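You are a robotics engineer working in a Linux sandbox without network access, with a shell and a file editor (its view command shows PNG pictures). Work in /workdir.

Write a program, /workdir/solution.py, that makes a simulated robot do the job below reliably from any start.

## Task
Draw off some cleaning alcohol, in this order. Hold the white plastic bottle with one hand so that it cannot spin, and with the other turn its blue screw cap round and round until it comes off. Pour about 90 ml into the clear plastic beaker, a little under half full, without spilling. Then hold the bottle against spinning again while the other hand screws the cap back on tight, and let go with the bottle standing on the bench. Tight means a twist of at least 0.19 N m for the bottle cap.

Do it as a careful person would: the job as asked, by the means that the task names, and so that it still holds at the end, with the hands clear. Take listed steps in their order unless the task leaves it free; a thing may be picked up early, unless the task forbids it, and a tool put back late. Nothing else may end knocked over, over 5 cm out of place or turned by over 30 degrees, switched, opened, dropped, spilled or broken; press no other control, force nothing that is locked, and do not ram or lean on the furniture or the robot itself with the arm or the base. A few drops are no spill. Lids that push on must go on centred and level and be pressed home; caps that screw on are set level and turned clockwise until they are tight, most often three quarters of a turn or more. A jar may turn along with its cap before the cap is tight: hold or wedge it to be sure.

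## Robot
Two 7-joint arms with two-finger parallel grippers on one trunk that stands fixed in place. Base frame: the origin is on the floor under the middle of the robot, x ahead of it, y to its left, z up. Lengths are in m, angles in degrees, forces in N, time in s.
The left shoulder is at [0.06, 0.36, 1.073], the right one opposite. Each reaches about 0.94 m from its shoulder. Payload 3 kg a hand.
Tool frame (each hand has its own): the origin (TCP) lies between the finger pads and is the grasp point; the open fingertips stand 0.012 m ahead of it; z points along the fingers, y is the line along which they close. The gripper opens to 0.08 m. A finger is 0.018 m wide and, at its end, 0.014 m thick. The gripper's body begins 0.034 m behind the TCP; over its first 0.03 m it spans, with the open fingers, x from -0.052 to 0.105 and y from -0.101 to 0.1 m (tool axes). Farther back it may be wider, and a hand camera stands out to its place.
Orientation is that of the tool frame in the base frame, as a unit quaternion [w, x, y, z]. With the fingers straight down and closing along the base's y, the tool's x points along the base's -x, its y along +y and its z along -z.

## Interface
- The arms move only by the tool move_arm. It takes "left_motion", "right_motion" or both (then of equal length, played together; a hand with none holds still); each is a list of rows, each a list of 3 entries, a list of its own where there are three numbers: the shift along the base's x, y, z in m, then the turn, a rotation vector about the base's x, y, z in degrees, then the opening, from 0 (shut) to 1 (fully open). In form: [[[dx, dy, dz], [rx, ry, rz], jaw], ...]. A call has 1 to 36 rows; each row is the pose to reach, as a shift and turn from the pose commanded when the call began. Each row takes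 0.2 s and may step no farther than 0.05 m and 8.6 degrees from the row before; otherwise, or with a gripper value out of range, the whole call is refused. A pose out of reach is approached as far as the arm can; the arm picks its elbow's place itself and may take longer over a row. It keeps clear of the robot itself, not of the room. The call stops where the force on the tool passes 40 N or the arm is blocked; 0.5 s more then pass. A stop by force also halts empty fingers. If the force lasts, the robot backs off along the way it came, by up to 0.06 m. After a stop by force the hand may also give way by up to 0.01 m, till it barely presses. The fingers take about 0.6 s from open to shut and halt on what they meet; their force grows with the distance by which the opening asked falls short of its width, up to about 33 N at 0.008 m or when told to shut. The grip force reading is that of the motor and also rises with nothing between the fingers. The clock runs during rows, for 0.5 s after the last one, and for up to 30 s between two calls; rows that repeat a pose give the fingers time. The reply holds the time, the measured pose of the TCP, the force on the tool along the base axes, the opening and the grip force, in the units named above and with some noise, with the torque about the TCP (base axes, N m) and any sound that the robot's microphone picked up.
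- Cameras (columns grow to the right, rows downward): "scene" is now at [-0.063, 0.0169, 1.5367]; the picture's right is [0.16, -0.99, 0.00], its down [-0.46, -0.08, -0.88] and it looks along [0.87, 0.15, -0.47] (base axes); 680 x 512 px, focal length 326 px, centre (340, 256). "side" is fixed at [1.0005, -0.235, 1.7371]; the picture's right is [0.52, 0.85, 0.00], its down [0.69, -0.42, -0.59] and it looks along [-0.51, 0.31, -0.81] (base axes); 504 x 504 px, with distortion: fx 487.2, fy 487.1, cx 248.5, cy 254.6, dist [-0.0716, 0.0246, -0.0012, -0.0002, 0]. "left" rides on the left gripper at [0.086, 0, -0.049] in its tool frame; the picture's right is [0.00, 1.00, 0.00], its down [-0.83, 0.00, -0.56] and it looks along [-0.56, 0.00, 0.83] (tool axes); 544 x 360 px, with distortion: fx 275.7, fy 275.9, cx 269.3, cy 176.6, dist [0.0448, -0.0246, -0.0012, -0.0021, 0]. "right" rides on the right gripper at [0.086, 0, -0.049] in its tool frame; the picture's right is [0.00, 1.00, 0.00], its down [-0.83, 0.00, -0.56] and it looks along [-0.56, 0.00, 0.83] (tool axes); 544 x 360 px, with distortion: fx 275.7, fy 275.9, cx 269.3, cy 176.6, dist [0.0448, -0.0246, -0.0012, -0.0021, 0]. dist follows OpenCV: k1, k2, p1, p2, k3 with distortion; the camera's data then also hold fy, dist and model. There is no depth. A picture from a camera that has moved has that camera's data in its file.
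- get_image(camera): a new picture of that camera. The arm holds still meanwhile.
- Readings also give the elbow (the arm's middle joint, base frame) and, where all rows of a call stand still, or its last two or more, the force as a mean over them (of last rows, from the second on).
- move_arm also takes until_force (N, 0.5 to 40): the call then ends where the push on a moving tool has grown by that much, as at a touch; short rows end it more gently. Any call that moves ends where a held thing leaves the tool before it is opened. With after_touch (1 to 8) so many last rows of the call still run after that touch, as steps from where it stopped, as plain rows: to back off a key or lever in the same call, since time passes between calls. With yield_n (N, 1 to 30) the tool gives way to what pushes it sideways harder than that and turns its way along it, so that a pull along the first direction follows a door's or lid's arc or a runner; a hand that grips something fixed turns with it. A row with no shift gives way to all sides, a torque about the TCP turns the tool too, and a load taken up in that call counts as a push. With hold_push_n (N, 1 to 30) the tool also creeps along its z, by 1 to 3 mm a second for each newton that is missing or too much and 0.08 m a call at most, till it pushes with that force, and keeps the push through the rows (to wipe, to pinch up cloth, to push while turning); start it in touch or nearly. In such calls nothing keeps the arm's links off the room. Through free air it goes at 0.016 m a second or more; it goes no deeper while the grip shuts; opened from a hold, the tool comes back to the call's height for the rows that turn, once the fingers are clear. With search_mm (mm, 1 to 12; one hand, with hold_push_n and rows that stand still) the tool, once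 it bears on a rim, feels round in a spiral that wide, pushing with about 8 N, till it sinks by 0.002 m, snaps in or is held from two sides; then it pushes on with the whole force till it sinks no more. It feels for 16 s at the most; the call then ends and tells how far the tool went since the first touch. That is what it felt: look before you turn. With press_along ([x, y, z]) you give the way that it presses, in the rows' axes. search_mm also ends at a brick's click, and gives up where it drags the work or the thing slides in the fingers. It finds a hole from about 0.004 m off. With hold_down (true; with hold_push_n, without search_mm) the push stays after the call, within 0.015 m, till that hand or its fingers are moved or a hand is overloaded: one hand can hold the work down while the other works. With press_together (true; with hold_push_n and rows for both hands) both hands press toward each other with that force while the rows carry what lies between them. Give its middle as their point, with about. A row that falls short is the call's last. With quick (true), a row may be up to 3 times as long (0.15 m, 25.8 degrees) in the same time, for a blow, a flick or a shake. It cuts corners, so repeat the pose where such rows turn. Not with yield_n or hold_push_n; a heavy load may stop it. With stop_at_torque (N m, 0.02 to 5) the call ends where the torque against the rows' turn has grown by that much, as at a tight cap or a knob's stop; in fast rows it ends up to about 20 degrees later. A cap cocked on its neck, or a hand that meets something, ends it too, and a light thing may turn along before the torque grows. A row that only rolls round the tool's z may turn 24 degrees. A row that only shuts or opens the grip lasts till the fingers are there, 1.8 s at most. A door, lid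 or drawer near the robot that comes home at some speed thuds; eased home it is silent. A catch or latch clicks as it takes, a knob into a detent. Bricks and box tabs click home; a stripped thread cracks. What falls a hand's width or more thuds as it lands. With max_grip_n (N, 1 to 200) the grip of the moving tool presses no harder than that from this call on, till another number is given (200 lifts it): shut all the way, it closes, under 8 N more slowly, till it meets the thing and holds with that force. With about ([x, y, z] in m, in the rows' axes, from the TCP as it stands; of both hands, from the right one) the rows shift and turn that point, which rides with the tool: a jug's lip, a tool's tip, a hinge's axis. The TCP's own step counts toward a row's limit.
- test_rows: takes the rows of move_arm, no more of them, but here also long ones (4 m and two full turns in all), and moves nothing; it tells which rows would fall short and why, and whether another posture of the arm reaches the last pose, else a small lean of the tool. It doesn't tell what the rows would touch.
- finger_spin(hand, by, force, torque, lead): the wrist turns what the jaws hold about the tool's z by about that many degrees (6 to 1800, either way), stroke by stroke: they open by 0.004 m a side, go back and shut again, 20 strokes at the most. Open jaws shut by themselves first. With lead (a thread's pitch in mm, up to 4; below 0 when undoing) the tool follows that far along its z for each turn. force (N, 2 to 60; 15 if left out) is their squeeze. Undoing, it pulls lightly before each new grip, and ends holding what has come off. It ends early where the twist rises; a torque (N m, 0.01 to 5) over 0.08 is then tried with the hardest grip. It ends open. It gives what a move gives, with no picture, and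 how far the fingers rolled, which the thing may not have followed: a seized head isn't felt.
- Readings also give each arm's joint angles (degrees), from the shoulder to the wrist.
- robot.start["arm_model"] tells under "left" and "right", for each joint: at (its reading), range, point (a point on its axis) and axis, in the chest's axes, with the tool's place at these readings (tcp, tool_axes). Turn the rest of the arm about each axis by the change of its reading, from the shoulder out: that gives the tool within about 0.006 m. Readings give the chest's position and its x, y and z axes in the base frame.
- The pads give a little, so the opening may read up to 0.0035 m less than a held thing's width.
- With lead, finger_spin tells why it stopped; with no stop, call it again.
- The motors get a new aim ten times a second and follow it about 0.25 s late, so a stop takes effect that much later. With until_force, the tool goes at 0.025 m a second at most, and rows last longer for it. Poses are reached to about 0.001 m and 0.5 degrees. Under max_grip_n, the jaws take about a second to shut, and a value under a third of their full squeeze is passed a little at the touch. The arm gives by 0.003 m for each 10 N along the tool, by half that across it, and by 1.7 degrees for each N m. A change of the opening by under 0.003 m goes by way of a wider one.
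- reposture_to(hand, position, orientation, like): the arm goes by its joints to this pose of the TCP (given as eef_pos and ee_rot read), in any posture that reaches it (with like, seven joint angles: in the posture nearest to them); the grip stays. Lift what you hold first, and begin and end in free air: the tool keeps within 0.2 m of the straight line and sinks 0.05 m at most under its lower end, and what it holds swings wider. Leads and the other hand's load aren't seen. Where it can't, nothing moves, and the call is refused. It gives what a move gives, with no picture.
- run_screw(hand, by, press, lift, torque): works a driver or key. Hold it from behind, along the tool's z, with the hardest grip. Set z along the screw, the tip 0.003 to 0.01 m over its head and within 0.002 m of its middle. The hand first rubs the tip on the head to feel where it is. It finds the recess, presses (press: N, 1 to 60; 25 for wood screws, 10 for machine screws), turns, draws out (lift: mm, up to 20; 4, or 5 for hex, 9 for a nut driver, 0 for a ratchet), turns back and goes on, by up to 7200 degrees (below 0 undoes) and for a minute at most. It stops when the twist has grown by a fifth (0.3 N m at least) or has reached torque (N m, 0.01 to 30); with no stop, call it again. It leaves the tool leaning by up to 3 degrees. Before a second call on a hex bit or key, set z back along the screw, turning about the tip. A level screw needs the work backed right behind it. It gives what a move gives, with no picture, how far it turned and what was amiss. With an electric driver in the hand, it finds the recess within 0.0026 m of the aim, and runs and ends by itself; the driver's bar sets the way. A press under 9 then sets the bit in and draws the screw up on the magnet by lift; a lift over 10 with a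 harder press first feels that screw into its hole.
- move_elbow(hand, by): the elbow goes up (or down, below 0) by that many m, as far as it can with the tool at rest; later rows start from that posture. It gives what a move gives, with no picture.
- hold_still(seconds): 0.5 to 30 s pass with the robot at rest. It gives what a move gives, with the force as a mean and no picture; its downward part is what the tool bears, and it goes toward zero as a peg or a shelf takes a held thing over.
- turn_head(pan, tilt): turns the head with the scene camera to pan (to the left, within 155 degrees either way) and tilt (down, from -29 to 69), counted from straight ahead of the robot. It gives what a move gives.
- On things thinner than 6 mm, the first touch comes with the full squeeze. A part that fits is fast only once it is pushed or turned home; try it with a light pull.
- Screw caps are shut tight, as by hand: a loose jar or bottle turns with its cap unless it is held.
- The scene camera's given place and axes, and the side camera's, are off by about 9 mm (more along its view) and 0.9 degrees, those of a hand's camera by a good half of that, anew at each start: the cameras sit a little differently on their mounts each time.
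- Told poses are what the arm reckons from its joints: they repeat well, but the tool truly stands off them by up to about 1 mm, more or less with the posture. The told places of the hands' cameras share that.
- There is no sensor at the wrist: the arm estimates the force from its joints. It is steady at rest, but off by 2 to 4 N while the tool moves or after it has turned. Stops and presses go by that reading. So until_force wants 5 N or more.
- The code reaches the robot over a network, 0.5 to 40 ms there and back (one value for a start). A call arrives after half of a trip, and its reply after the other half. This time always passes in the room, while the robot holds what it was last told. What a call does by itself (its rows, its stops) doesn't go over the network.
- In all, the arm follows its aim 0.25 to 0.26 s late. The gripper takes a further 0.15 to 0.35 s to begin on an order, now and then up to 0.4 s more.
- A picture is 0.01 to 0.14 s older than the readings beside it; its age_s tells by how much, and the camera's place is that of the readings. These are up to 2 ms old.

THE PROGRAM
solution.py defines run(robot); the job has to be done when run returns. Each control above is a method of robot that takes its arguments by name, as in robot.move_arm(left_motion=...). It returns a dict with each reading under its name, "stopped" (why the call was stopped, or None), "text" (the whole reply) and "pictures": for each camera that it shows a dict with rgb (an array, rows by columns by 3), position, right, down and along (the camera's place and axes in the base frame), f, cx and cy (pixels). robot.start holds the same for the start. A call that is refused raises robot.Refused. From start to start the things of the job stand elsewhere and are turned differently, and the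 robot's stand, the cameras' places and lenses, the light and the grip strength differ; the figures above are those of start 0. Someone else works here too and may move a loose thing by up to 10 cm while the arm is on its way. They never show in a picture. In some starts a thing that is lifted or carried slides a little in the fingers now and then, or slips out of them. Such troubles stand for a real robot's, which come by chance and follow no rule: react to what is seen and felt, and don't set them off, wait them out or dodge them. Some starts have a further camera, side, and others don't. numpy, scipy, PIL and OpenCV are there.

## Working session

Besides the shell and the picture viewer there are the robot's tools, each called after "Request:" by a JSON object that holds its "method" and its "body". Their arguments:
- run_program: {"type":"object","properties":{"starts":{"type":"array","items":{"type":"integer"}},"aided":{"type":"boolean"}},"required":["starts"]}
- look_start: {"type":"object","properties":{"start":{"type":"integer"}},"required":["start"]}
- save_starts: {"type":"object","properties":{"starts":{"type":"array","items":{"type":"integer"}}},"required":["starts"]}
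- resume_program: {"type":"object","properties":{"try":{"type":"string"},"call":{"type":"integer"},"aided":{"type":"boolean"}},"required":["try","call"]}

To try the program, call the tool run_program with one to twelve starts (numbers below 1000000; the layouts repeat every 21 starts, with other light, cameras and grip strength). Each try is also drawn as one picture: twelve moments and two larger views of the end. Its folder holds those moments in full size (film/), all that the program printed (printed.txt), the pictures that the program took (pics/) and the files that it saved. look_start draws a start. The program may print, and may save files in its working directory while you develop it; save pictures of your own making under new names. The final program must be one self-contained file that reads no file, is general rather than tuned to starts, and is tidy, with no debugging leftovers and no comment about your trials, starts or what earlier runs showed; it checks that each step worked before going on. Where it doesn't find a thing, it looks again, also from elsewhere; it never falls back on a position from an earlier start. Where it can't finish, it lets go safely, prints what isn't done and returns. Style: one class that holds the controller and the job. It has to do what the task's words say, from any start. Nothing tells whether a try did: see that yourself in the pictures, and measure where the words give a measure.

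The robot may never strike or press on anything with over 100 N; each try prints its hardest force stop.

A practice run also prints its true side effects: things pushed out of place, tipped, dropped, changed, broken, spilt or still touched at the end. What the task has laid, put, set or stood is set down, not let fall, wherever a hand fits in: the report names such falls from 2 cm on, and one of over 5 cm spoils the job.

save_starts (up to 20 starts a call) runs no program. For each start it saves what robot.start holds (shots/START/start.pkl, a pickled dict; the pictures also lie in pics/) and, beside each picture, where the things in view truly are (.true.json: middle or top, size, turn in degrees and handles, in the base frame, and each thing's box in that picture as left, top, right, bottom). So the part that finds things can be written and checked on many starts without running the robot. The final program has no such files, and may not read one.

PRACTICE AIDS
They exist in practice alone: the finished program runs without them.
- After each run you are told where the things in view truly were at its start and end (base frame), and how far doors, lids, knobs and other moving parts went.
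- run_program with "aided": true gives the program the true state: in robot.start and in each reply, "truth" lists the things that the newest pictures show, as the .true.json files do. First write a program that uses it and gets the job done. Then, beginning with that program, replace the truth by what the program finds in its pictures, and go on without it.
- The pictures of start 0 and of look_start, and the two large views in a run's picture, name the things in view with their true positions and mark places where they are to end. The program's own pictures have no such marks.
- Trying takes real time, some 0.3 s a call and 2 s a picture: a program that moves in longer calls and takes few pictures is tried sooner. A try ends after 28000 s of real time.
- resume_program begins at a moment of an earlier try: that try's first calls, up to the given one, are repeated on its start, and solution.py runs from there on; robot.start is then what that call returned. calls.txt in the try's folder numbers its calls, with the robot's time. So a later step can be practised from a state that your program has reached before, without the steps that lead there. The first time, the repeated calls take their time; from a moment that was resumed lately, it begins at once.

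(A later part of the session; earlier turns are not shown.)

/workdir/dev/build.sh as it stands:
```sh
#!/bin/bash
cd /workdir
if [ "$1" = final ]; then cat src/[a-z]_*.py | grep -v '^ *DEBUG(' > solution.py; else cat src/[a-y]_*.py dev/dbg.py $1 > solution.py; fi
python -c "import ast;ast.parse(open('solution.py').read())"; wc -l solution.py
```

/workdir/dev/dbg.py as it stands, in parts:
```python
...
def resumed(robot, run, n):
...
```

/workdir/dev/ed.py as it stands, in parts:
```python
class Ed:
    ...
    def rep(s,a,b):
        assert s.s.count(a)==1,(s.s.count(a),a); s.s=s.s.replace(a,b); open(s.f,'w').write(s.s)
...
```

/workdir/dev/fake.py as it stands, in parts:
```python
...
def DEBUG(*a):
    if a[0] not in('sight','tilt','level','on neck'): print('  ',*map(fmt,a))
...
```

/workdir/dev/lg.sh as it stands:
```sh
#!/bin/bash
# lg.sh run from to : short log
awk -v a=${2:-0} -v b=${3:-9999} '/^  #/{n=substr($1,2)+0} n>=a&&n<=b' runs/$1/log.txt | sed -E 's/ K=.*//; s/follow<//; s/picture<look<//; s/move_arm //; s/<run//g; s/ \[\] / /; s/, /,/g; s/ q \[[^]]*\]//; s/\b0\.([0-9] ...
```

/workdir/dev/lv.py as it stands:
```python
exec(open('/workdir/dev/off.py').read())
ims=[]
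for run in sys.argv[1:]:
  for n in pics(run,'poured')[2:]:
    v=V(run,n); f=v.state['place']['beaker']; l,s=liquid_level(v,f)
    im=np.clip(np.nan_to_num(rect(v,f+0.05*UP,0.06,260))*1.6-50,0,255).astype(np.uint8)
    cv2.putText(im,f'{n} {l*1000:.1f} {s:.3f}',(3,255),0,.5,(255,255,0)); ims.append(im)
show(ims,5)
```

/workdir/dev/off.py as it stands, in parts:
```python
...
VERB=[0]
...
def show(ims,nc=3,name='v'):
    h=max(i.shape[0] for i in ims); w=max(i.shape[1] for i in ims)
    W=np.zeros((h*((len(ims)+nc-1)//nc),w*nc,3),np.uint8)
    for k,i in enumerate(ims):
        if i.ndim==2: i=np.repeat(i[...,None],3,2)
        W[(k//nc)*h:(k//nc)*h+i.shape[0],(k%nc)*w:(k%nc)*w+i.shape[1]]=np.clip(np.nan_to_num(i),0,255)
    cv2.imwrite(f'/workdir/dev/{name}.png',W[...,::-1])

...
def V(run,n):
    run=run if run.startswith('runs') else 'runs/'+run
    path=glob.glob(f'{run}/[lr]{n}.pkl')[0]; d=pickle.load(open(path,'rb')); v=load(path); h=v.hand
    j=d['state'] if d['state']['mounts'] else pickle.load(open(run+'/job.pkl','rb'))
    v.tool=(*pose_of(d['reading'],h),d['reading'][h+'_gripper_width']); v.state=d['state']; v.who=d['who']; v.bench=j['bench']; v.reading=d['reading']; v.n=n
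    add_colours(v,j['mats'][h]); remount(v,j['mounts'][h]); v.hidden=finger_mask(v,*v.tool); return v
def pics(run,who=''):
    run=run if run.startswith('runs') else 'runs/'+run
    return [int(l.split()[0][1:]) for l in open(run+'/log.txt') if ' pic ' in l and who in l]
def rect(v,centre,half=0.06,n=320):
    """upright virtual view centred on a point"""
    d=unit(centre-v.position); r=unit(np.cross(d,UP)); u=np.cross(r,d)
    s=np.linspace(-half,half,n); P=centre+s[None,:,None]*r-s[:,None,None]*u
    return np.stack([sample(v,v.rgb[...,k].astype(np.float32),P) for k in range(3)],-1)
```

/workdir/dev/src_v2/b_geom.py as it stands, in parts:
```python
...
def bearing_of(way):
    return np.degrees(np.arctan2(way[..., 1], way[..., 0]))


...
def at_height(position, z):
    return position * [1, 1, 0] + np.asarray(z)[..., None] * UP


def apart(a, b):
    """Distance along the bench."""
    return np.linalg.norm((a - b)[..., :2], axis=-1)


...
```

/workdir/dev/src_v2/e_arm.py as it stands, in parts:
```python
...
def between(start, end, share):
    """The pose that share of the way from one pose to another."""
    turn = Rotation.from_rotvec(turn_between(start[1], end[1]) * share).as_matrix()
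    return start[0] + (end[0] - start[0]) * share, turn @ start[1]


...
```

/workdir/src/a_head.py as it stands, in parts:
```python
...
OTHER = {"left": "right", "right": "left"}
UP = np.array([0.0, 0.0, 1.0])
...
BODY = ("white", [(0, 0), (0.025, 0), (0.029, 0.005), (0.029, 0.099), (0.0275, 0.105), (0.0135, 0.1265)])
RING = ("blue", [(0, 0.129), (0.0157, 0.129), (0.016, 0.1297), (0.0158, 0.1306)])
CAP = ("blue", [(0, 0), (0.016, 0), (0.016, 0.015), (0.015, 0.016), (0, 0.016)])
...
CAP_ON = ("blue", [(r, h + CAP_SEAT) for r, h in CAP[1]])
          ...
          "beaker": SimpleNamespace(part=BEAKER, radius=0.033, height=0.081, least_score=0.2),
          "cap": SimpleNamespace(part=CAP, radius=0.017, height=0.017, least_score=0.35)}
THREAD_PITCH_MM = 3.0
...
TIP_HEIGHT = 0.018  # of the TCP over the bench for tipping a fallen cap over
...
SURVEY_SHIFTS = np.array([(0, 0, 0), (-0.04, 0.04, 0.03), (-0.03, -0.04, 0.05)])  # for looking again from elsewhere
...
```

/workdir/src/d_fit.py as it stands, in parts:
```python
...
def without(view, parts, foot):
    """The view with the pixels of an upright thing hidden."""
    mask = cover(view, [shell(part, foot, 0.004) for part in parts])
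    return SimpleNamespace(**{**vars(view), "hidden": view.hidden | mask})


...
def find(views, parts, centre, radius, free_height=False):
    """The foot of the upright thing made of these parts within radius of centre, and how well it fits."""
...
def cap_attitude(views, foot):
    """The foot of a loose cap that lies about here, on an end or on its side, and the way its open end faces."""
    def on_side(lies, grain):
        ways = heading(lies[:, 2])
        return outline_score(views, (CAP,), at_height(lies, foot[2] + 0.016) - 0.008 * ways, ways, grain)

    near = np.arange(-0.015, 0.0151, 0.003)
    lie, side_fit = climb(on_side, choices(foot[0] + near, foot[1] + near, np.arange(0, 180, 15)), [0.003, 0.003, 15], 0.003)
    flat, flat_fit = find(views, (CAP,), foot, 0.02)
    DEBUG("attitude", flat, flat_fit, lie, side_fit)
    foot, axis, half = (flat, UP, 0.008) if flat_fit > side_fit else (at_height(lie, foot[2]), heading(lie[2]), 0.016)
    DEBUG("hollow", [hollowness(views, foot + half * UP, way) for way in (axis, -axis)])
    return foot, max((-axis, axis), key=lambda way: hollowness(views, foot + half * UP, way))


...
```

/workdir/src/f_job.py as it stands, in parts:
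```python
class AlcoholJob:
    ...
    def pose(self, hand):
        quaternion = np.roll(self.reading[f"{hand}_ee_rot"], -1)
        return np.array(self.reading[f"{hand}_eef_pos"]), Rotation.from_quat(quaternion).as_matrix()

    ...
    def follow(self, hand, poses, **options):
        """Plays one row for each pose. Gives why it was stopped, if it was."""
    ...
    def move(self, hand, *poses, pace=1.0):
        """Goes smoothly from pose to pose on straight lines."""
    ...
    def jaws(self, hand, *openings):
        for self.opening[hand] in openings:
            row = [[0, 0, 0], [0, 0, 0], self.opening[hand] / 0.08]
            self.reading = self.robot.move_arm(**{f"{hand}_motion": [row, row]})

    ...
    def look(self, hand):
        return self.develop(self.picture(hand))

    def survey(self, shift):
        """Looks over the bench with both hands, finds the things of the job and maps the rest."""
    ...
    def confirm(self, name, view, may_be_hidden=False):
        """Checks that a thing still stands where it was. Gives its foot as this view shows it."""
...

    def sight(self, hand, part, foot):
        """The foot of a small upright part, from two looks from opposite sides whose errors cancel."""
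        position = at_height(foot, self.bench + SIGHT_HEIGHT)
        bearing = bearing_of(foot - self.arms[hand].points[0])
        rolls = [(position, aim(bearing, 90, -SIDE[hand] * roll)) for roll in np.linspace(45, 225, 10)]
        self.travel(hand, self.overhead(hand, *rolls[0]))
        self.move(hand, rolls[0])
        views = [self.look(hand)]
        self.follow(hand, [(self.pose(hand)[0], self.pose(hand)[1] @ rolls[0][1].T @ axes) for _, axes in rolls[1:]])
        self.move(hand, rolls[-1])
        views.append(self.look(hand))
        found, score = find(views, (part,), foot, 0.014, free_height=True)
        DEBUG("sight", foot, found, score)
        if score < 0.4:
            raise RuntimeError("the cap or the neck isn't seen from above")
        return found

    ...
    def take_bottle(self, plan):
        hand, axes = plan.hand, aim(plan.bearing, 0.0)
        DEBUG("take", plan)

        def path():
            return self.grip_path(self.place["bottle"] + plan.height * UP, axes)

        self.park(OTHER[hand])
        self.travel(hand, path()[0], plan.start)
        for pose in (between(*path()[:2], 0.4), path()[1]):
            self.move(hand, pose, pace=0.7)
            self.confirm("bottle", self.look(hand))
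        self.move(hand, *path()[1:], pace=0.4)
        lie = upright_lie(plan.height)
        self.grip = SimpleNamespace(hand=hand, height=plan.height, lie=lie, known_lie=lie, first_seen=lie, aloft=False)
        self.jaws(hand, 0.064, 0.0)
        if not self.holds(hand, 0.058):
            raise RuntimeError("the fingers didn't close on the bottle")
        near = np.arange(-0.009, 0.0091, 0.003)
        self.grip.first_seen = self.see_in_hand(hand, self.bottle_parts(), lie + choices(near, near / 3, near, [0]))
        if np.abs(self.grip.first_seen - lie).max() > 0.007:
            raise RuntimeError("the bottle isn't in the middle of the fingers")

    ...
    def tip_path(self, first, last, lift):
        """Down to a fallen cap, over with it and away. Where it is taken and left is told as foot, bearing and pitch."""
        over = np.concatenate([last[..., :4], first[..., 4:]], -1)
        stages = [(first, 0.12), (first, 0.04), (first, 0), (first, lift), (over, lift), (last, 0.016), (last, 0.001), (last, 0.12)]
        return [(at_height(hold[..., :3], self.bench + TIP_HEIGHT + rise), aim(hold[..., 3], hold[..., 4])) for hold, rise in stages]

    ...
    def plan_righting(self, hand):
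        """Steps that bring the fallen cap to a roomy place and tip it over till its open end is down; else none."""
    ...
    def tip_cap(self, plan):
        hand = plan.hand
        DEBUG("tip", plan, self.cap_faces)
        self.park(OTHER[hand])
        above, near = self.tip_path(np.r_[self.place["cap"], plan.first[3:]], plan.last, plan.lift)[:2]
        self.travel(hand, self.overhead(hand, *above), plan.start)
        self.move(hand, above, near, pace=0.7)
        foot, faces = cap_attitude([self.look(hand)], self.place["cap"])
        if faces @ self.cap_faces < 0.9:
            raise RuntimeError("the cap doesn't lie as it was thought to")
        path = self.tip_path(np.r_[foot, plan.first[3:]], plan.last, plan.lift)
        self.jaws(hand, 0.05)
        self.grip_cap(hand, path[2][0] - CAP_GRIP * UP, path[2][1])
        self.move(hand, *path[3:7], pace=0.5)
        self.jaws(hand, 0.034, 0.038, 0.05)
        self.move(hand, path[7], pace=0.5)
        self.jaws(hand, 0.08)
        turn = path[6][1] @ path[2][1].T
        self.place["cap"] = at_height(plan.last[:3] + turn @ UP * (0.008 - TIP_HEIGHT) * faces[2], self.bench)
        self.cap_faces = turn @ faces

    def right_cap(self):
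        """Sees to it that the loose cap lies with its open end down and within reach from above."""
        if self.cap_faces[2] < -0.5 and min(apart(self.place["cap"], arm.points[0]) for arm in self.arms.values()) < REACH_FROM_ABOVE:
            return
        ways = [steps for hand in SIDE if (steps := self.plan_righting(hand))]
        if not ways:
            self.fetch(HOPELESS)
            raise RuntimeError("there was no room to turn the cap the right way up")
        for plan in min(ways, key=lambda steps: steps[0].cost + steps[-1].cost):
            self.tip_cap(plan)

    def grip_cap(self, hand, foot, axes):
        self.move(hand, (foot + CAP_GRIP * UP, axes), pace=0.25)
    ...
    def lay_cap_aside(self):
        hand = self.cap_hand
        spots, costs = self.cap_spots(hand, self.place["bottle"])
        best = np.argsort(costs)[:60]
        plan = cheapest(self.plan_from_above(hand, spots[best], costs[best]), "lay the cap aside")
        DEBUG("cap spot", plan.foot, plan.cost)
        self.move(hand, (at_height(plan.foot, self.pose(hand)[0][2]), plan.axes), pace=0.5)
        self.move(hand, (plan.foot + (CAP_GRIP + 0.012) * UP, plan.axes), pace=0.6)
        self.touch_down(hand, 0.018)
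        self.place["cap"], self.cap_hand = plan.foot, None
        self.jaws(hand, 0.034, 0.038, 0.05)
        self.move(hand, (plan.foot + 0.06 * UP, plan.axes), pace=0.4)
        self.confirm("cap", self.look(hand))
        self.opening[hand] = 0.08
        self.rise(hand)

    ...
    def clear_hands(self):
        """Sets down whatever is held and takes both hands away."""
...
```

```bash
cd /workdir; dev/lg.sh 024_start6 24 99 210 | grep -v survey.t | grep -v "pic.*survey"; cat > dev/t2.py <<'E'
exec(open('/workdir/dev/off.py').read())
run='024_start6'; ns=pics(run,'survey')[10:]
vs=[V(run,n) for n in ns]; c=np.array([.669,.294,.918]); VERB[0]=1
show([np.nan_to_num(rect(v,c,0.035,180))*1.5 for v in vs],5)
vs=[without(v,(BODY,RING,CAP_ON),np.array([.673,.12,.9034])) for v in vs]
f,s=find(vs,(CAP,),np.array([.8,0,.9034]),.56); print(f,s)
print(find(vs,(CAP,),at_height(c,.9034),.02))
print(cap_attitude(vs,at_height(c,.9034)))
E
python dev/t2.py
```

```text
  #24 reposture_to right travel<park<tip_cap t 523.4 [.6126,-.3115,1.2361] F [1.0,-1.1,-3.0] w .0797 B=[.673,.12,.976]/0 C=[.691,.323,.91]/180
  #25 reposture_to right travel<park<tip_cap t 525.7 [.4194,-.3997,1.2497] F [-2.0,.2,-1.5] w .0797 B=[.673,.12,.976]/0 C=[.691,.323,.91]/180
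  #26 reposture_to left travel<tip_cap<<module> t 530.6 [.691,.3217,1.1834] F [-1.5,4.6,-1.6] w .0794 B=[.673,.12,.976]/0 C=[.691,.323,.91]/180
  #27 left move<tip_cap t 534.3 [.6904,.3229,.961] F [-5.0,6.0,-2.2] w .0794 B=[.673,.12,.976]/0 C=[.691,.323,.91]/180
  #28 pic left tip_cap B=[.673,.12,.976]/0 C=[.691,.323,.91]/180
attitude [.6907 .3224 .9034] .8 [  .6831   .3247 159.2044] .6076
hollow [np.float32(.59886473),0]
  #29 left jaws<tip_cap<<module> t 535.9 [.6904,.3229,.9611] F [-4.0,5.2,-2.1] w .0505 B=[.673,.12,.976]/0 C=[.691,.323,.91]/180
  #30 left move<grip_cap<tip_cap t 538.2 [.6906,.3231,.9218] F [-2.8,6.3,-.9] w .0505 B=[.673,.12,.976]/0 C=[.691,.323,.91]/180
  #31 left move<grip_cap<tip_cap t 539.2 [.6906,.3221,.9217] F [-3.5,5.0,-2.4] w .0505 B=[.673,.12,.976]/0 C=[.691,.323,.91]/180
  #32 left jaws<grip_cap<tip_cap t 540.5 [.6906,.3222,.9218] F [-3.3,4.9,-1.1] w .0365 B=[.673,.12,.976]/0 C=[.691,.323,.91]/180
  #33 left jaws<grip_cap<tip_cap t 541.6 [.6906,.3221,.9217] F [-3.5,5.9,-1.6] w .0305 B=[.673,.12,.976]/0 C=[.691,.322,.911]/180
  #34 left move<tip_cap t 549.4 [.6755,.2998,.9258] F [-2.9,1.7,-.7] w .0305 B=[.673,.12,.976]/0 C=[.676,.3,.915]/179
  #35 left move<tip_cap t 550.4 [.6745,.2998,.9224] F [-.8,1.1,-1.3] w .0305 B=[.673,.12,.976]/0 C=[.675,.3,.911]/179
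  #36 left jaws<tip_cap<<module> t 551.8 [.6746,.2998,.9223] F [-2.2,.5,-.5] w .0343 B=[.673,.12,.976]/0 C=[.675,.3,.91]/180
  #37 left jaws<tip_cap<<module> t 553.3 [.6746,.2998,.9223] F [-2.3,.3,-.8] w .0383 B=[.673,.12,.976]/0 C=[.675,.3,.91]/180
  #38 left jaws<tip_cap<<module> t 554.4 [.6746,.2998,.9223] F [-2.0,.0,-.4] w .0505 B=[.673,.12,.976]/0 C=[.675,.3,.91]/180
  #39 left move<tip_cap t 557.4 [.675,.3004,1.0416] F [-1.8,2.7,-1.3] w .0505 B=[.673,.12,.976]/0 C=[.675,.3,.91]/180
  #40 left jaws<tip_cap<<module> t 558.7 [.6751,.3005,1.0416] F [-2.0,2.3,-.8] w .0799 B=[.673,.12,.976]/0 C=[.675,.3,.91]/180
tip {'cost': .671,'hand': 'left','first': [.675,.3,.903,-120.0,115.0],'last': [.675,.3,.903,-120.0,32.0],'lift': .016,'start': [9,10,1,113,-31,52,89]} [-0. -0.  1.]
  #41 left move<rise<travel t 561.1 [.6748,.3,1.1836] F [-.1,2.2,-2.2] w .0799 B=[.673,.12,.976]/0 C=[.675,.3,.91]/180
  #42 reposture_to left travel<tip_cap<<module> t 562.5 [.6756,.2996,1.1836] F [-1.7,3.7,-.4] w .0799 B=[.673,.12,.976]/0 C=[.675,.3,.91]/180
  #43 left move<tip_cap t 566.3 [.6745,.3005,.9609] F [-1.0,1.3,.2] w .0799 B=[.673,.12,.976]/0 C=[.675,.3,.91]/180
  #44 left move<tip_cap t 567.2 [.6752,.3001,.9616] F [-.5,.2,-1.8] w .0799 B=[.673,.12,.976]/0 C=[.675,.3,.91]/180
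  #45 pic left tip_cap B=[.673,.12,.976]/0 C=[.675,.3,.91]/180
attitude [.6744 .2984 .9034] .7999 [  .6666   .2906 175.3349] .499
hollow [np.float32(.4762017),0]
  #46 left jaws<tip_cap<<module> t 568.8 [.6752,.3002,.9616] F [-1.4,1.1,-1.5] w .05 B=[.673,.12,.976]/0 C=[.675,.3,.91]/180
  #47 left move<grip_cap<tip_cap t 571.1 [.6747,.2985,.9215] F [-.8,3.0,-.4] w .05 B=[.673,.12,.976]/0 C=[.675,.3,.91]/180
  #48 left jaws<grip_cap<tip_cap t 572.5 [.6747,.2984,.9215] F [-.8,2.3,-1.1] w .0359 B=[.673,.12,.976]/0 C=[.675,.3,.91]/180
  #49 left jaws<grip_cap<tip_cap t 573.8 [.6747,.2984,.9214] F [-1.2,1.4,-.4] w .0302 B=[.673,.12,.976]/0 C=[.676,.3,.911]/179
  #50 left move<tip_cap t 581.6 [.6749,.2996,.9377] F [-2.8,1.9,-2.2] w .0302 B=[.673,.12,.976]/0 C=[.67,.291,.934]/101
  #51 left move<tip_cap t 584.0 [.6747,.3001,.9222] F [-2.5,2.6,1.1] w .0302 B=[.673,.12,.976]/0 C=[.67,.291,.919]/97
  #52 left jaws<tip_cap<<module> t 585.4 [.6747,.3001,.9222] F [-1.5,3.0,-2.2] w .0343 B=[.673,.12,.976]/0 C=[.669,.294,.918]/90
  #53 left jaws<tip_cap<<module> t 586.4 [.6747,.3001,.9222] F [-.9,3.8,-1.9] w .0383 B=[.673,.12,.976]/0 C=[.669,.294,.918]/90
  #54 left jaws<tip_cap<<module> t 587.7 [.6747,.3001,.9222] F [-1.2,3.5,-2.0] w .0502 B=[.673,.12,.976]/0 C=[.669,.294,.918]/90
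  #55 left move<tip_cap t 590.7 [.6746,.3006,1.0415] F [-1.1,2.1,-1.5] w .0502 B=[.673,.12,.976]/0 C=[.669,.294,.918]/90
  #56 left jaws<tip_cap<<module> t 592.0 [.6746,.3006,1.0415] F [-1.4,2.1,-1.4] w .0799 B=[.673,.12,.976]/0 C=[.669,.294,.918]/90
  #57 left jaws<clear_hands<<module> t 593.0 [.6746,.3006,1.0415] F [-2.3,1.7,-1.6] w .0799 B=[.673,.12,.976]/0 C=[.669,.294,.918]/90
  #58 left move<rise<travel t 595.3 [.6745,.2998,1.183] F [-2.9,2.8,-2.1] w .0799 B=[.673,.12,.976]/0 C=[.669,.294,.918]/90
  #59 left move<rise<travel t 596.3 [.6748,.301,1.1832] F [-1.7,1.5,-1.6] w .0799 B=[.673,.12,.976]/0 C=[.669,.294,.918]/90
  #60 reposture_to left travel<park<clear_hands t 598.2 [.564,.324,1.2268] F [-3.1,3.3,-3.3] w .0799 B=[.673,.12,.976]/0 C=[.669,.294,.918]/90
  #61 reposture_to left travel<park<clear_hands t 600.1 [.4201,.4,1.25] F [-4.5,6.9,-2.9] w .0799 B=[.673,.12,.976]/0 C=[.669,.294,.918]/90
  #62 right jaws<clear_hands<<module> t 601.1 [.4199,-.3999,1.2497] F [-3.8,.2,-3.2] w .0797 B=[.673,.12,.976]/0 C=[.669,.294,.918]/90
  #63 reposture_to left travel<survey<<module> t 602.8 [.4806,.2599,1.25] F [-4.8,6.8,-3.0] w .0799 B=[.673,.12,.976]/0 C=[.669,.294,.918]/90
  #73 reposture_to right travel<survey<<module> t 616.8 [.48,-.1797,1.2498] F [-3.0,.5,-1.4] w .0797 B=[.673,.12,.976]/0 C=[.669,.294,.918]/90
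survey bottle [.6716 .1196 .9034] .3723
capped -.002 .0324
survey cap [.6705 .2978 .9034] .3403
CRASH Traceback (most recent call last):
  File "solution.py",line 1418,in run
    j.survey(SURVEY_SHIFTS[1])
    ~~~~~~~~^^^^^^^^^^^^^^^^^^
  File "solution.py",line 698,in survey
    self.locate("cap",views)
    ~~~~~~~~~~~^^^^^^^^^^^^^^
  File "solution.py",line 711,in locate
    raise RuntimeError(f"the {name} isn't seen standing on the bench")
RuntimeError: the cap isn't seen standing on the bench

[0.671 0.298 0.903] 0.33999218678805676
(array([0.671, 0.298, 0.903]), 0.34016106624823705)
attitude [0.671 0.298 0.903] 0.34016106624823705 [ 0.669  0.294 60.282] 0.6027539781555123
hollow [0, np.float32(-0.14984885)]
(array([0.669, 0.294, 0.903]), array([0.496, 0.868, 0.   ]))
```

View /workdir/dev/v.png

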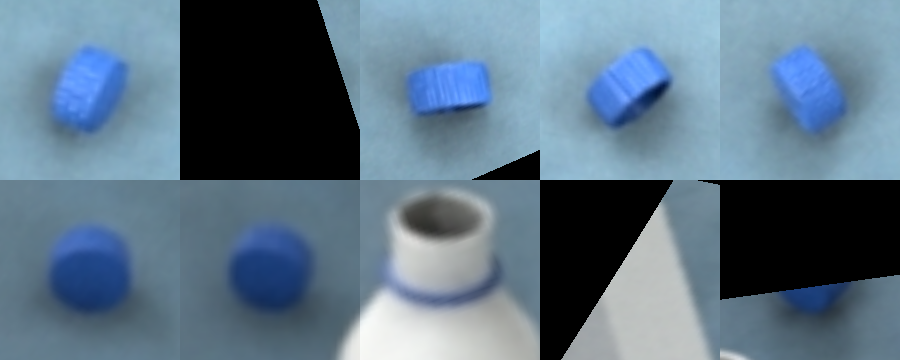

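```bash
cd /workdir && cat > dev/p.py <<'E'
import sys; sys.path.insert(0,'/workdir/dev')
from ed import Ed
e=Ed('a_head.py')
e.rep("height=0.017, least_score=0.35","height=0.017, least_score=0.2")
e=Ed('d_fit.py')
e.rep('''    foot, axis, half = (flat''','''    if max(flat_fit, side_fit) < 0.37:
        raise RuntimeError("the cap isn't seen lying on the bench")
    foot, axis, half = (flat''')
e=Ed('f_job.py')
e.rep('''    def sight(self, hand, part, foot):''','''    def confirm_cap(self, hand):
        """Checks that the loose cap still lies where and how it is thought to."""
        foot, faces = cap_attitude([self.look(hand)], self.place["cap"])
        if faces @ self.cap_faces < 0.8 or apart(foot, self.place["cap"]) > 0.015:
            raise RuntimeError("the cap doesn't lie as it was thought to")
        if apart(foot, self.place["cap"]) > 0.004:
            self.place["cap"] = foot

    def sight(self, hand, part, foot):''')
e.rep('''        foot, faces = cap_attitude([self.look(hand)], self.place["cap"])
        if faces @ self.cap_faces < 0.9:
            raise RuntimeError("the cap doesn't lie as it was thought to")
        path = self.tip_path(np.r_[foot, plan.first[3:]], plan.last, plan.lift)
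''','''        self.confirm_cap(hand)
        path = self.tip_path(np.r_[self.place["cap"], plan.first[3:]], plan.last, plan.lift)
''')
e.rep('''(0.008 - TIP_HEIGHT) * faces[2], self.bench)
        self.cap_faces = turn @ faces''','''(0.008 - TIP_HEIGHT) * self.cap_faces[2], self.bench)
        self.cap_faces = turn @ self.cap_faces''')
e.rep('''            self.tip_cap(plan)
''','''            self.tip_cap(plan)
        self.cap_faces = -UP
''')
e.rep('''        self.confirm("cap", self.look(hand))
        self.opening[hand] = 0.08''','''        self.confirm_cap(hand)
        self.opening[hand] = 0.08''')
e.rep('''        self.confirm("cap", self.look(hand))
''','''        self.confirm_cap(hand)
''')
e.rep('''        for pose in (between(*path()[:2], 0.4), path()[1]):
            self.move(hand, pose, pace=0.7)
            self.confirm("bottle", self.look(hand))
        self.move(hand, *path()[1:], pace=0.4)
''','''        for leg, share in ((0, 0.4), (0, 1), (1, 0.45)):
            self.move(hand, between(*path()[leg:leg + 2], share), pace=0.6)
            self.confirm("bottle", self.look(hand))
        self.move(hand, between(*path()[1:], 0.45), path()[2], pace=0.4)
''')
E
python dev/p.py; cat > dev/x5.py <<'E'

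def run(robot):
    j=resumed(robot,'023_start6',280); j.to_pour=False; j.cap_hand=None; j.grip=None; j.setbacks=1; j.cap_faces=-UP
    try:
        j.survey(SURVEY_SHIFTS[0])
        steps=j.plan_righting('left')
        for plan in steps: j.tip_cap(plan)
        j.cap_faces=-UP
        j.tip_cap(steps[1])
        j.clear_hands()
    except Exception as e:
        DEBUG('CRASH',traceback.format_exc()); print('CRASH',repr(e))
    recap=j.recap
    def recap2():
        recap(); h=OTHER[j.grip.hand]
        p,R=j.pose(h); j.jaws(h,.036,0.)
        for k in range(14):
            p,R=j.pose(h); j.follow(h,[(p,Rotation.from_rotvec([0,0,1.0 if k<8 else 4],degrees=True).as_matrix()@R)]*3)
            DEBUG('TORQUE',bearing_of(j.pose(h)[1][:,0]),j.reading[h+'_wrist_torque'],j.reading[OTHER[h]+'_wrist_torque'])
    j.recap=recap2
    try: j.run()
    except Exception as e:
        DEBUG('CRASH',traceback.format_exc()); print('CRASH',repr(e))
    pickle.dump({k:v for k,v in vars(j).items() if k not in('robot','reading')},open('job.pkl','wb'))
ATTEMPTS=4
E
dev/build.sh dev/x5.py
```

```text
1444 solution.py
```

Request:
{"method": "resume_program", "body": {"try": "023_start6", "call": 278, "aided": true}}

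```text
start 6: the program crashed; ended at 820 s after 180 calls; force stops 0; side effects: none; picture: runs/025_start6/film.png
truly, at the start (base frame, m): isopropanol bottle middle [0.669, 0.125, 0.976], turned 94.0 degrees; plastic beaker middle [0.765, 0.079, 0.942], turned -109.0 degrees; bottle cap middle [0.669, 0.125, 1.045], turned 94.0 degrees; parts scale tare button middle [0.712, -0.355, 0.921], slid to -0.0 (shut 0.0, open 0.002); parts scale middle [0.798, -0.3, 0.911], turned -90.0 degrees
truly, at the end (base frame, m): isopropanol bottle middle [0.673, 0.119, 0.976], turned 90.0 degrees; plastic beaker middle [0.765, 0.079, 0.942], turned -109.0 degrees; bottle cap middle [0.673, 0.119, 1.046], turned -177.0 degrees; parts scale tare button middle [0.712, -0.355, 0.921], slid to -0.0 (shut 0.0, open 0.002)
truly, parts that move: parts scale tare button slides from 0 (shut) to 2 (open) mm: -0 at the start, -0 to -0 on the way, -0 at the end; left rework bench drawer slides from 0 (shut) to 415 (open) mm: 0 at the start, 0 to 0 on the way, 0 at the end
CRASH RuntimeError("the left hand didn't get there (stopped in row 1 (left hand): the held thing left the tool; the commanded pose is now the measured one)")
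Done: about 91 ml are in the beaker and the cap is tight.
Traceback (most recent call last):
  File "solution.py", line 1443, in run
    pickle.dump({k:v for k,v in vars(j).items() if k not in('robot','reading')},open('job.pkl','wb'))
    ~~~~~~~~~~~^^^^^^^^^^^^^^^^^^^^^^^^^^^^^^^^^^^^^^^^^^^^^^^^^^^^^^^^^^^^^^^^^^^^^^^^^^^^^^^^^^^^^^
AttributeError: Can't get local object 'run.<locals>.recap2'
```

```bash
cd /workdir; dev/lg.sh 025_start6 24 999 190 | grep -v "survey.* t " | grep -v "pic.*survey" | grep -v -E "travel|jaws|take_bottle|<sight|^   " | cut -c1-190 | head -120
```

```text
survey bottle [.672  .1195 .9034] .3682
capped -.002 .0295
survey cap [.6906 .3227 .9034] .6022
attitude [.6905 .3226 .9034] .6024 [ .6896  .3167 66.4197] .314
hollow [np.float32(1.2615457),0]
survey beaker [.7648 .0792 .9034] .493
thing [ .7999 -.3018] 1583 .02
thing [ .82   -.4982] 11 .0
thing [ .8715 -.5279] 17 .02
thing [.9907 .2994] 601 .36
thing [1.0418 .094 ] 382 .0
tip {'cost': .387,'hand': 'left','first': [.69,.323,.903,-180.0,90.0],'last': [.675,.3,.903,-120.0,90.0],'lift': .03,'start': [12,16,-9,102,3,62,2]} [0. 0. 1.]
  #28 left move<tip_cap t 537.5 [.6904,.3232,.9612] F [-4.7,5.9,-.7] w .0794 B=[.673,.12,.976]/0 C=[.691,.323,.91]/180
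  #29 pic left confirm_cap<tip_cap B=[.673,.12,.976]/0 C=[.691,.323,.91]/180
attitude [.6906 .3224 .9034] .8 [  .6828   .3211 193.2639] .5969
hollow [np.float32(.55751365),0]
  #31 left move<grip_cap<tip_cap t 541.6 [.6912,.3221,.9209] F [-4.1,6.7,-2.0] w .0505 B=[.673,.12,.976]/0 C=[.691,.323,.91]/180
  #32 left move<grip_cap<tip_cap t 542.6 [.6902,.3232,.9219] F [-2.5,3.2,-2.3] w .0505 B=[.673,.12,.976]/0 C=[.691,.323,.91]/180
  #35 left move<tip_cap t 552.8 [.6752,.2995,.9262] F [-.8,1.2,-.5] w .0305 B=[.673,.12,.976]/0 C=[.676,.3,.914]/180
  #36 left move<tip_cap t 553.8 [.6751,.3006,.9221] F [-2.3,.9,-.1] w .0305 B=[.673,.12,.976]/0 C=[.676,.301,.91]/180
  #40 left move<tip_cap t 561.0 [.6744,.2996,1.0414] F [.0,2.0,-2.0] w .0505 
tip {'cost': .672,'hand': 'left','first': [.675,.3,.903,-120.0,115.0],'last': [.675,.3,.903,-120.0,32.0],'lift': .016,'start': [9,10,1,113,-31,52,89]} [-0. -0.  1.]
  #44 left move<tip_cap t 569.9 [.675,.3006,.9621] F [-.1,3.4,1.0] w .0799 
  #45 left move<tip_cap t 570.8 [.6748,.2997,.9612] F [-1.8,2.4,.6] w .0799 
  #46 pic left confirm_cap<tip_cap 
attitude [.6751 .2991 .9034] .7998 [  .6673   .2913 175.0299] .4978
hollow [np.float32(.42791766),0]
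  #48 left move<grip_cap<tip_cap t 574.7 [.6753,.3003,.9215] F [-1.5,2.8,-1.1] w .05 
  #51 left move<tip_cap t 584.9 [.6754,.2993,.9375] F [-1.3,3.5,-.2] w .0302 B=[.673,.12,.976]/0 C=[.67,.29,.934]/101
  #52 left move<tip_cap t 587.3 [.6751,.3006,.9224] F [-1.8,2.7,-1.0] w .0302 B=[.673,.12,.976]/0 C=[.669,.291,.92]/97
  #56 left move<tip_cap t 594.0 [.6744,.2993,1.0413] F [.4,3.4,-4.3] w .0502 B=[.673,.12,.976]/0 C=[.669,.294,.918]/90
  #57 left move<tip_cap t 594.9 [.6753,.3003,1.0414] F [-2.4,2.5,-.7] w .0502 B=[.673,.12,.976]/0 C=[.669,.294,.918]/90
tip {'cost': .672,'hand': 'left','first': [.675,.3,.903,-120.0,115.0],'last': [.675,.3,.903,-120.0,32.0],'lift': .016,'start': [9,10,1,113,-31,52,89]} [.4963 .8596 .1219]
  #62 left move<tip_cap t 605.4 [.6706,.2912,.9613] F [-1.9,2.9,2.0] w .0799 B=[.673,.12,.976]/0 C=[.669,.294,.918]/90
  #63 pic left confirm_cap<tip_cap B=[.673,.12,.976]/0 C=[.669,.294,.918]/90
attitude [.673  .2979 .9034] .5908 [ .6687  .2912 58.0208] .7139
hollow [0,np.float32(-.11734326)]
  #65 left move<grip_cap<tip_cap t 609.3 [.6697,.2909,.9214] F [-1.7,3.0,1.5] w .05 B=[.673,.12,.976]/0 C=[.669,.294,.918]/90
  #68 left move<tip_cap t 619.6 [.6751,.3002,.9385] F [-1.6,.8,.1] w .0 B=[.673,.12,.976]/0 C=[.68,.307,.91]/0
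  #69 left move<tip_cap t 620.3 [.6752,.3,.9379] F [-1.2,2.0,-.4] w .0 ['stopped in row 1 (left hand): the held thing left the tool; the commanded pose is now the measured one'] B=[.673,.12,
CRASH Traceback (most recent call last):
  File "solution.py",line 1426,in run
  File "solution.py",line 1132,in tip_cap
  File "solution.py",line 610,in move
RuntimeError: the left hand didn't get there (stopped in row 1 (left hand): the held thing left the tool; the commanded pose is now the measured one)

survey bottle [.672  .1194 .9034] .3806
capped -.002 .0031
survey cap [.6791 .306  .9034] .5744
attitude [.6792 .306  .9034] .5743 [ .6744  .3042 18.0093] .3735
hollow [np.float32(-.38787237),0]
survey beaker [.7648 .0792 .9034] .4656
thing [ .804 -.299] 1519 .03
thing [ .82   -.4985] 13 .0
thing [ .8725 -.5272] 18 .0
thing [.9912 .2963] 574 .44
thing [1.0416 .0945] 366 .0
thing [ 1.0879 -.5187] 82 .01
take {'cost': .495,'hand': 'right','foot': [.672,.119,.903],'bearing': 8.072,'height': .062,'start': [48,4,4,119,-120,53,-47],'end': [44,38,1,99,-135,57,-29]}
confirm bottle [.67   .12   .9034] .4596
confirm bottle [.6696 .1194 .9034] .409
confirm bottle [.6707 .1193 .9034] .4304
in hand [65.4  1.4  1.1] .0 .63
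  #113 pic left sight<recap B=[.673,.118,.976]/0 C=[.68,.307,.91]/0
  #114 left sight<recap<recap2 t 689.9 [.6722,.1199,1.1136] F [-3.1,3.8,-.9] w .0 B=[.673,.118,.976]/0 C=[.68,.307,.91]/0
  #117 pic left sight<recap B=[.673,.118,.976]/0 C=[.68,.307,.91]/0
sight [.672  .1194 .9034] [.6728 .1174 .9037] .7126
  #122 pic left sight<pick_up_cap B=[.673,.118,.976]/0 C=[.68,.307,.91]/0
  #123 left sight<pick_up_cap<recap t 703.9 [.6795,.3054,1.1131] F [-3.9,3.9,-1.8] w .0 B=[.673,.118,.976]/0 C=[.68,.307,.91]/0
  #126 pic left sight<pick_up_cap B=[.673,.118,.976]/0 C=[.68,.307,.91]/0
sight [.6792 .306  .9034] [.6795 .3061 .9039] .6234
  #127 left move<pick_up_cap<recap t 714.1 [.6796,.306,1.113] F [-7.1,9.6,-6.2] w .0502 B=[.673,.118,.976]/0 C=[.68,.307,.91]/0
  #128 left move<pick_up_cap<recap t 717.0 [.6796,.3058,.9536] F [-6.8,9.9,-3.8] w .0502 B=[.673,.118,.976]/0 C=[.68,.307,.91]/0
  #129 pic left confirm_cap<pick_up_cap B=[.673,.118,.976]/0 C=[.68,.307,.91]/0
attitude [.6795 .307  .9034] .6897 [ .6837  .314  57.1317] .4598
hollow [np.float32(-.20375164),0]
  #130 left move<grip_cap<pick_up_cap t 719.4 [.6791,.3064,.9173] F [-5.7,10.1,-4.0] w .0502 B=[.673,.118,.976]/0 C=[.68,.307,.91]/0
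  #133 pic left see_in_hand<pick_up_cap B=[.673,.118,.976]/0 C=[.679,.307,.911]/0
in hand [ .5 -.4 19.6] -90.0 .59
  #134 left move<set_cap_on<recap t 723.7 [.6788,.3064,.9333] F [-6.3,9.4,-6.2] w .0308 B=[.673,.118,.976]/0 C=[.679,.307,.926]/0
  #135 left move<set_cap_on<recap t 730.3 [.6734,.1172,1.0808] F [-8.2,11.5,-4.7] w .0308 B=[.673,.118,.976]/0 C=[.673,.118,1.073]/0
  #136 left move<set_cap_on<recap t 731.2 [.6734,.1173,1.0808] F [-7.9,11.5,-3.8] w .0308 B=[.673,.118,.976]/0 C=[.673,.118,1.073]/0
  #137 pic left see_in_hand<set_cap_on B=[.673,.118,.976]/0 C=[.673,.118,1.073]/0
in hand [ 2.6 -.7 18.3] -93.1 .59
  #138 left move<set_cap_on<recap t 732.8 [.672,.1153,1.071] F [-6.1,9.7,-3.5] w .0308 B=[.673,.118,.976]/0 C=[.672,.116,1.064]/0
  #139 left move<set_cap_on<recap t 733.7 [.6731,.1154,1.0701] F [-7.6,9.9,-4.6] w .0308 B=[.673,.118,.976]/0 C=[.673,.116,1.063]/0
  #140 left touch_down<set_cap_on<recap t 736.4 [.6731,.1156,1.0659] F [-1.6,1.2,1.4] w .0308 ["stopped in row 11 (left hand): the force on the tool changed by as much as was asked; the comm
  #141 left set_cap_on<recap<recap2 t 743.4 [.6736,.1183,1.0562] F [1.0,.0,1.8] w .0308 ['the left tool went since the first touch: [.0003,.0027,-.0096]','stopped in row 3 (left hand): it sa
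on neck [.0009 .003  .0049]
  #142 pic right cap_off_seat<set_cap_on B=[.673,.119,.976]/0 C=[.674,.119,1.049]/0
cap rise .0028 .4326
  #145 left move<grip_cap<recap t 747.3 [.6735,.1172,1.0552] F [.7,1.2,-.6] w .0497 B=[.673,.119,.976]/0 C=[.674,.119,1.049]/0
  #146 left move<grip_cap<recap t 748.3 [.6722,.1174,1.0564] F [.7,1.4,-.9] w .0497 B=[.673,.119,.976]/0 C=[.674,.119,1.049]/0
  #149 finger_spin left recap<recap2 t 777.7 [.6731,.1179,1.0537] F [.3,3.7,-.2] w .0475 ['fingers rolled: 252.0','strokes: 4','stopped: the twist at the wrist rose to the torque asked for']
  #150 pic right cap_off_seat<recap B=[.673,.119,.976]/0 C=[.673,.119,1.046]/0
cap rise .0004 .7314
  #153 left recap2 t 781.4 [.6731,.118,1.0538] F [.7,3.1,-1.8] w .0305 B=[.673,.119,.976]/0 C=[.673,.118,1.046]/0
TORQUE 47.2853 [-.25,.03,-.47] [.09,-.15,.06]
  #154 left recap2 t 782.5 [.6731,.118,1.0538] F [.2,2.2,-.9] w .0305 B=[.673,.119,.976]/0 C=[.673,.119,1.046]/0
TORQUE 48.1579 [-.13,-.02,-.5] [.06,-.16,.14]
  #155 left recap2 t 783.7 [.6731,.118,1.0538] F [1.9,1.7,.8] w .0305 B=[.673,.119,.976]/0 C=[.673,.119,1.046]/0
TORQUE 49.1822 [-.02,.17,-.41] [.06,-.16,.13]
  #156 left recap2 t 784.8 [.6731,.118,1.0538] F [-.5,.5,1.6] w .0305 B=[.673,.119,.976]/0 C=[.673,.119,1.046]/0
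TORQUE 50.0548 [.12,-.07,-.48] [.07,-.2,.14]
  #157 left recap2 t 786.0 [.6731,.118,1.0538] F [1.4,1.6,1.2] w .0305 B=[.673,.119,.976]/0 C=[.673,.119,1.046]/0
TORQUE 51.0797 [.02,.11,-.53] [.07,-.2,.12]
  #158 left recap2 t 787.1 [.6732,.118,1.0538] F [.1,2.8,-.1] w .0305 B=[.673,.119,.976]/0 C=[.673,.119,1.046]/0
TORQUE 52.105 [-.17,-.06,-.44] [.07,-.21,.11]
  #159 left recap2 t 788.3 [.6732,.118,1.0538] F [-2.1,1.3,-1.4] w .0305 B=[.673,.119,.976]/0 C=[.673,.119,1.046]/0
TORQUE 53.0792 [-.15,-.3,-.41] [.07,-.21,.11]
  #160 left recap2 t 789.4 [.6732,.118,1.0539] F [-1.4,1.7,-.3] w .0305 B=[.673,.119,.976]/0 C=[.673,.119,1.046]/0
TORQUE 54.1558 [-.07,-.19,-.42] [.08,-.2,.08]
  #161 left recap2 t 790.6 [.6732,.118,1.0539] F [-.2,1.1,-.4] w .0305 B=[.673,.119,.976]/0 C=[.673,.119,1.046]/0
TORQUE 58.3099 [-.03,-.06,-.31] [.09,-.2,-.04]
  #162 left recap2 t 791.7 [.6733,.1181,1.0539] F [.1,.1,.9] w .0305 B=[.673,.119,.976]/0 C=[.673,.119,1.046]/0
TORQUE 62.4192 [.01,.04,-.24] [.07,-.15,-.07]
  #163 left recap2 t 792.9 [.6733,.118,1.054] F [.6,.7,-.4] w .0305 B=[.673,.119,.976]/0 C=[.673,.119,1.046]/0
TORQUE 66.5859 [-.01,.01,-.25] [.04,-.13,-.12]
  #164 left recap2 t 794.0 [.6733,.118,1.054] F [1.3,2.0,-.5] w .0305 B=[.673,.119,.976]/0 C=[.673,.119,1.046]/0
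TORQUE 70.4629 [-.15,.05,-.07] [.06,-.12,-.19]
```

```bash
cd /workdir && grep TORQUE runs/025_start6/log.txt | tail -3; dev/lg.sh 025_start6 66 68 260; for r in 1 2 3 4 7; do grep -o "fingers rolled: [-0-9.]*" runs/023_start$r/log.txt | tr '\n' ' '; echo; done; python dev/lv.py 023_start1 023_start2 023_start4
```

```text
TORQUE 70.4629 [-0.15, 0.05, -0.07] [0.06, -0.12, -0.19]
TORQUE 74.4734 [0.16, -0.13, -0.1] [0.05, -0.13, -0.18]
TORQUE 78.5548 [-0.18, -0.03, -0.08] [0.04, -0.12, -0.2]
  #66 left jaws<grip_cap<tip_cap t 610.5 [.6698,.2909,.9214] F [-1.7,4.0,-1.4] w .0359 B=[.673,.12,.976]/0 C=[.669,.294,.918]/90
  #67 left jaws<grip_cap<tip_cap t 611.8 [.6698,.2909,.9214] F [-2.8,3.6,-.9] w .0308 B=[.673,.12,.976]/0 C=[.671,.292,.919]/90
  #68 left move<tip_cap t 619.6 [.6751,.3002,.9385] F [-1.6,.8,.1] w .0 B=[.673,.12,.976]/0 C=[.68,.307,.91]/0
fingers rolled: -411.0 fingers rolled: 264.0 
fingers rolled: -431.0 fingers rolled: 227.0 
fingers rolled: -421.0 fingers rolled: 264.0 
fingers rolled: -421.0 fingers rolled: 245.0 
fingers rolled: -421.0 fingers rolled: 259.0 
```

View /workdir/dev/v.png

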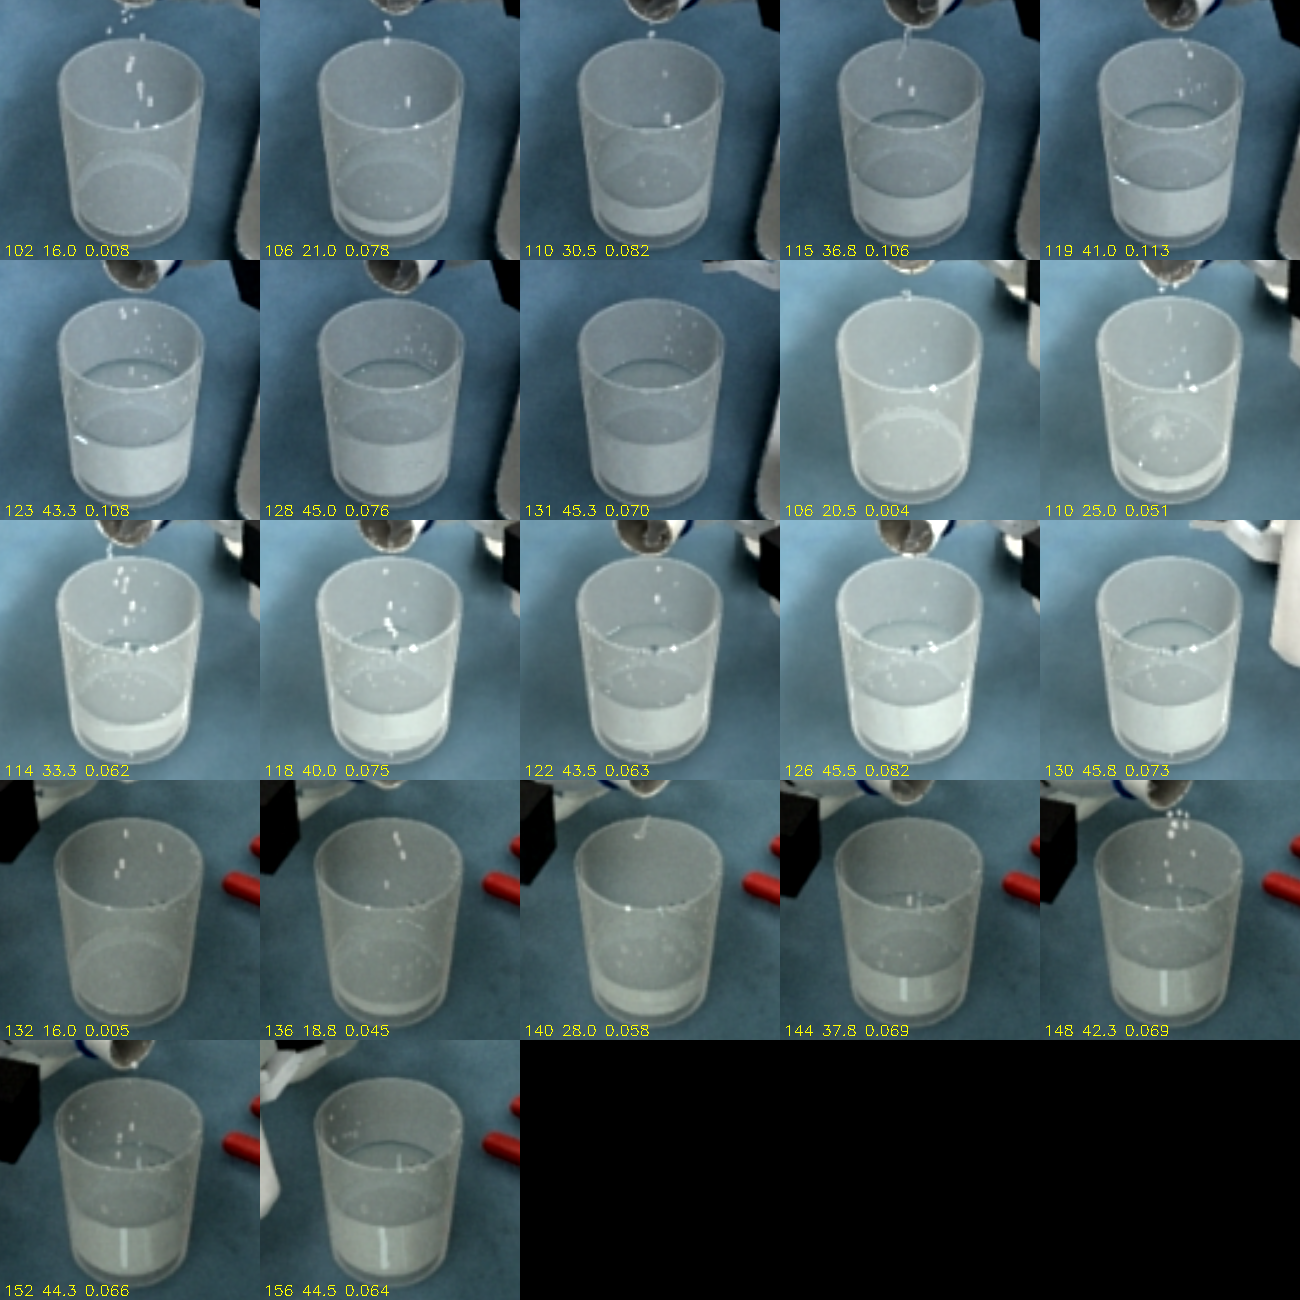

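```bash
cd /workdir && echo "ATTEMPTS=8" > dev/x6.py && dev/build.sh dev/x6.py
```

```text
1420 solution.py
```

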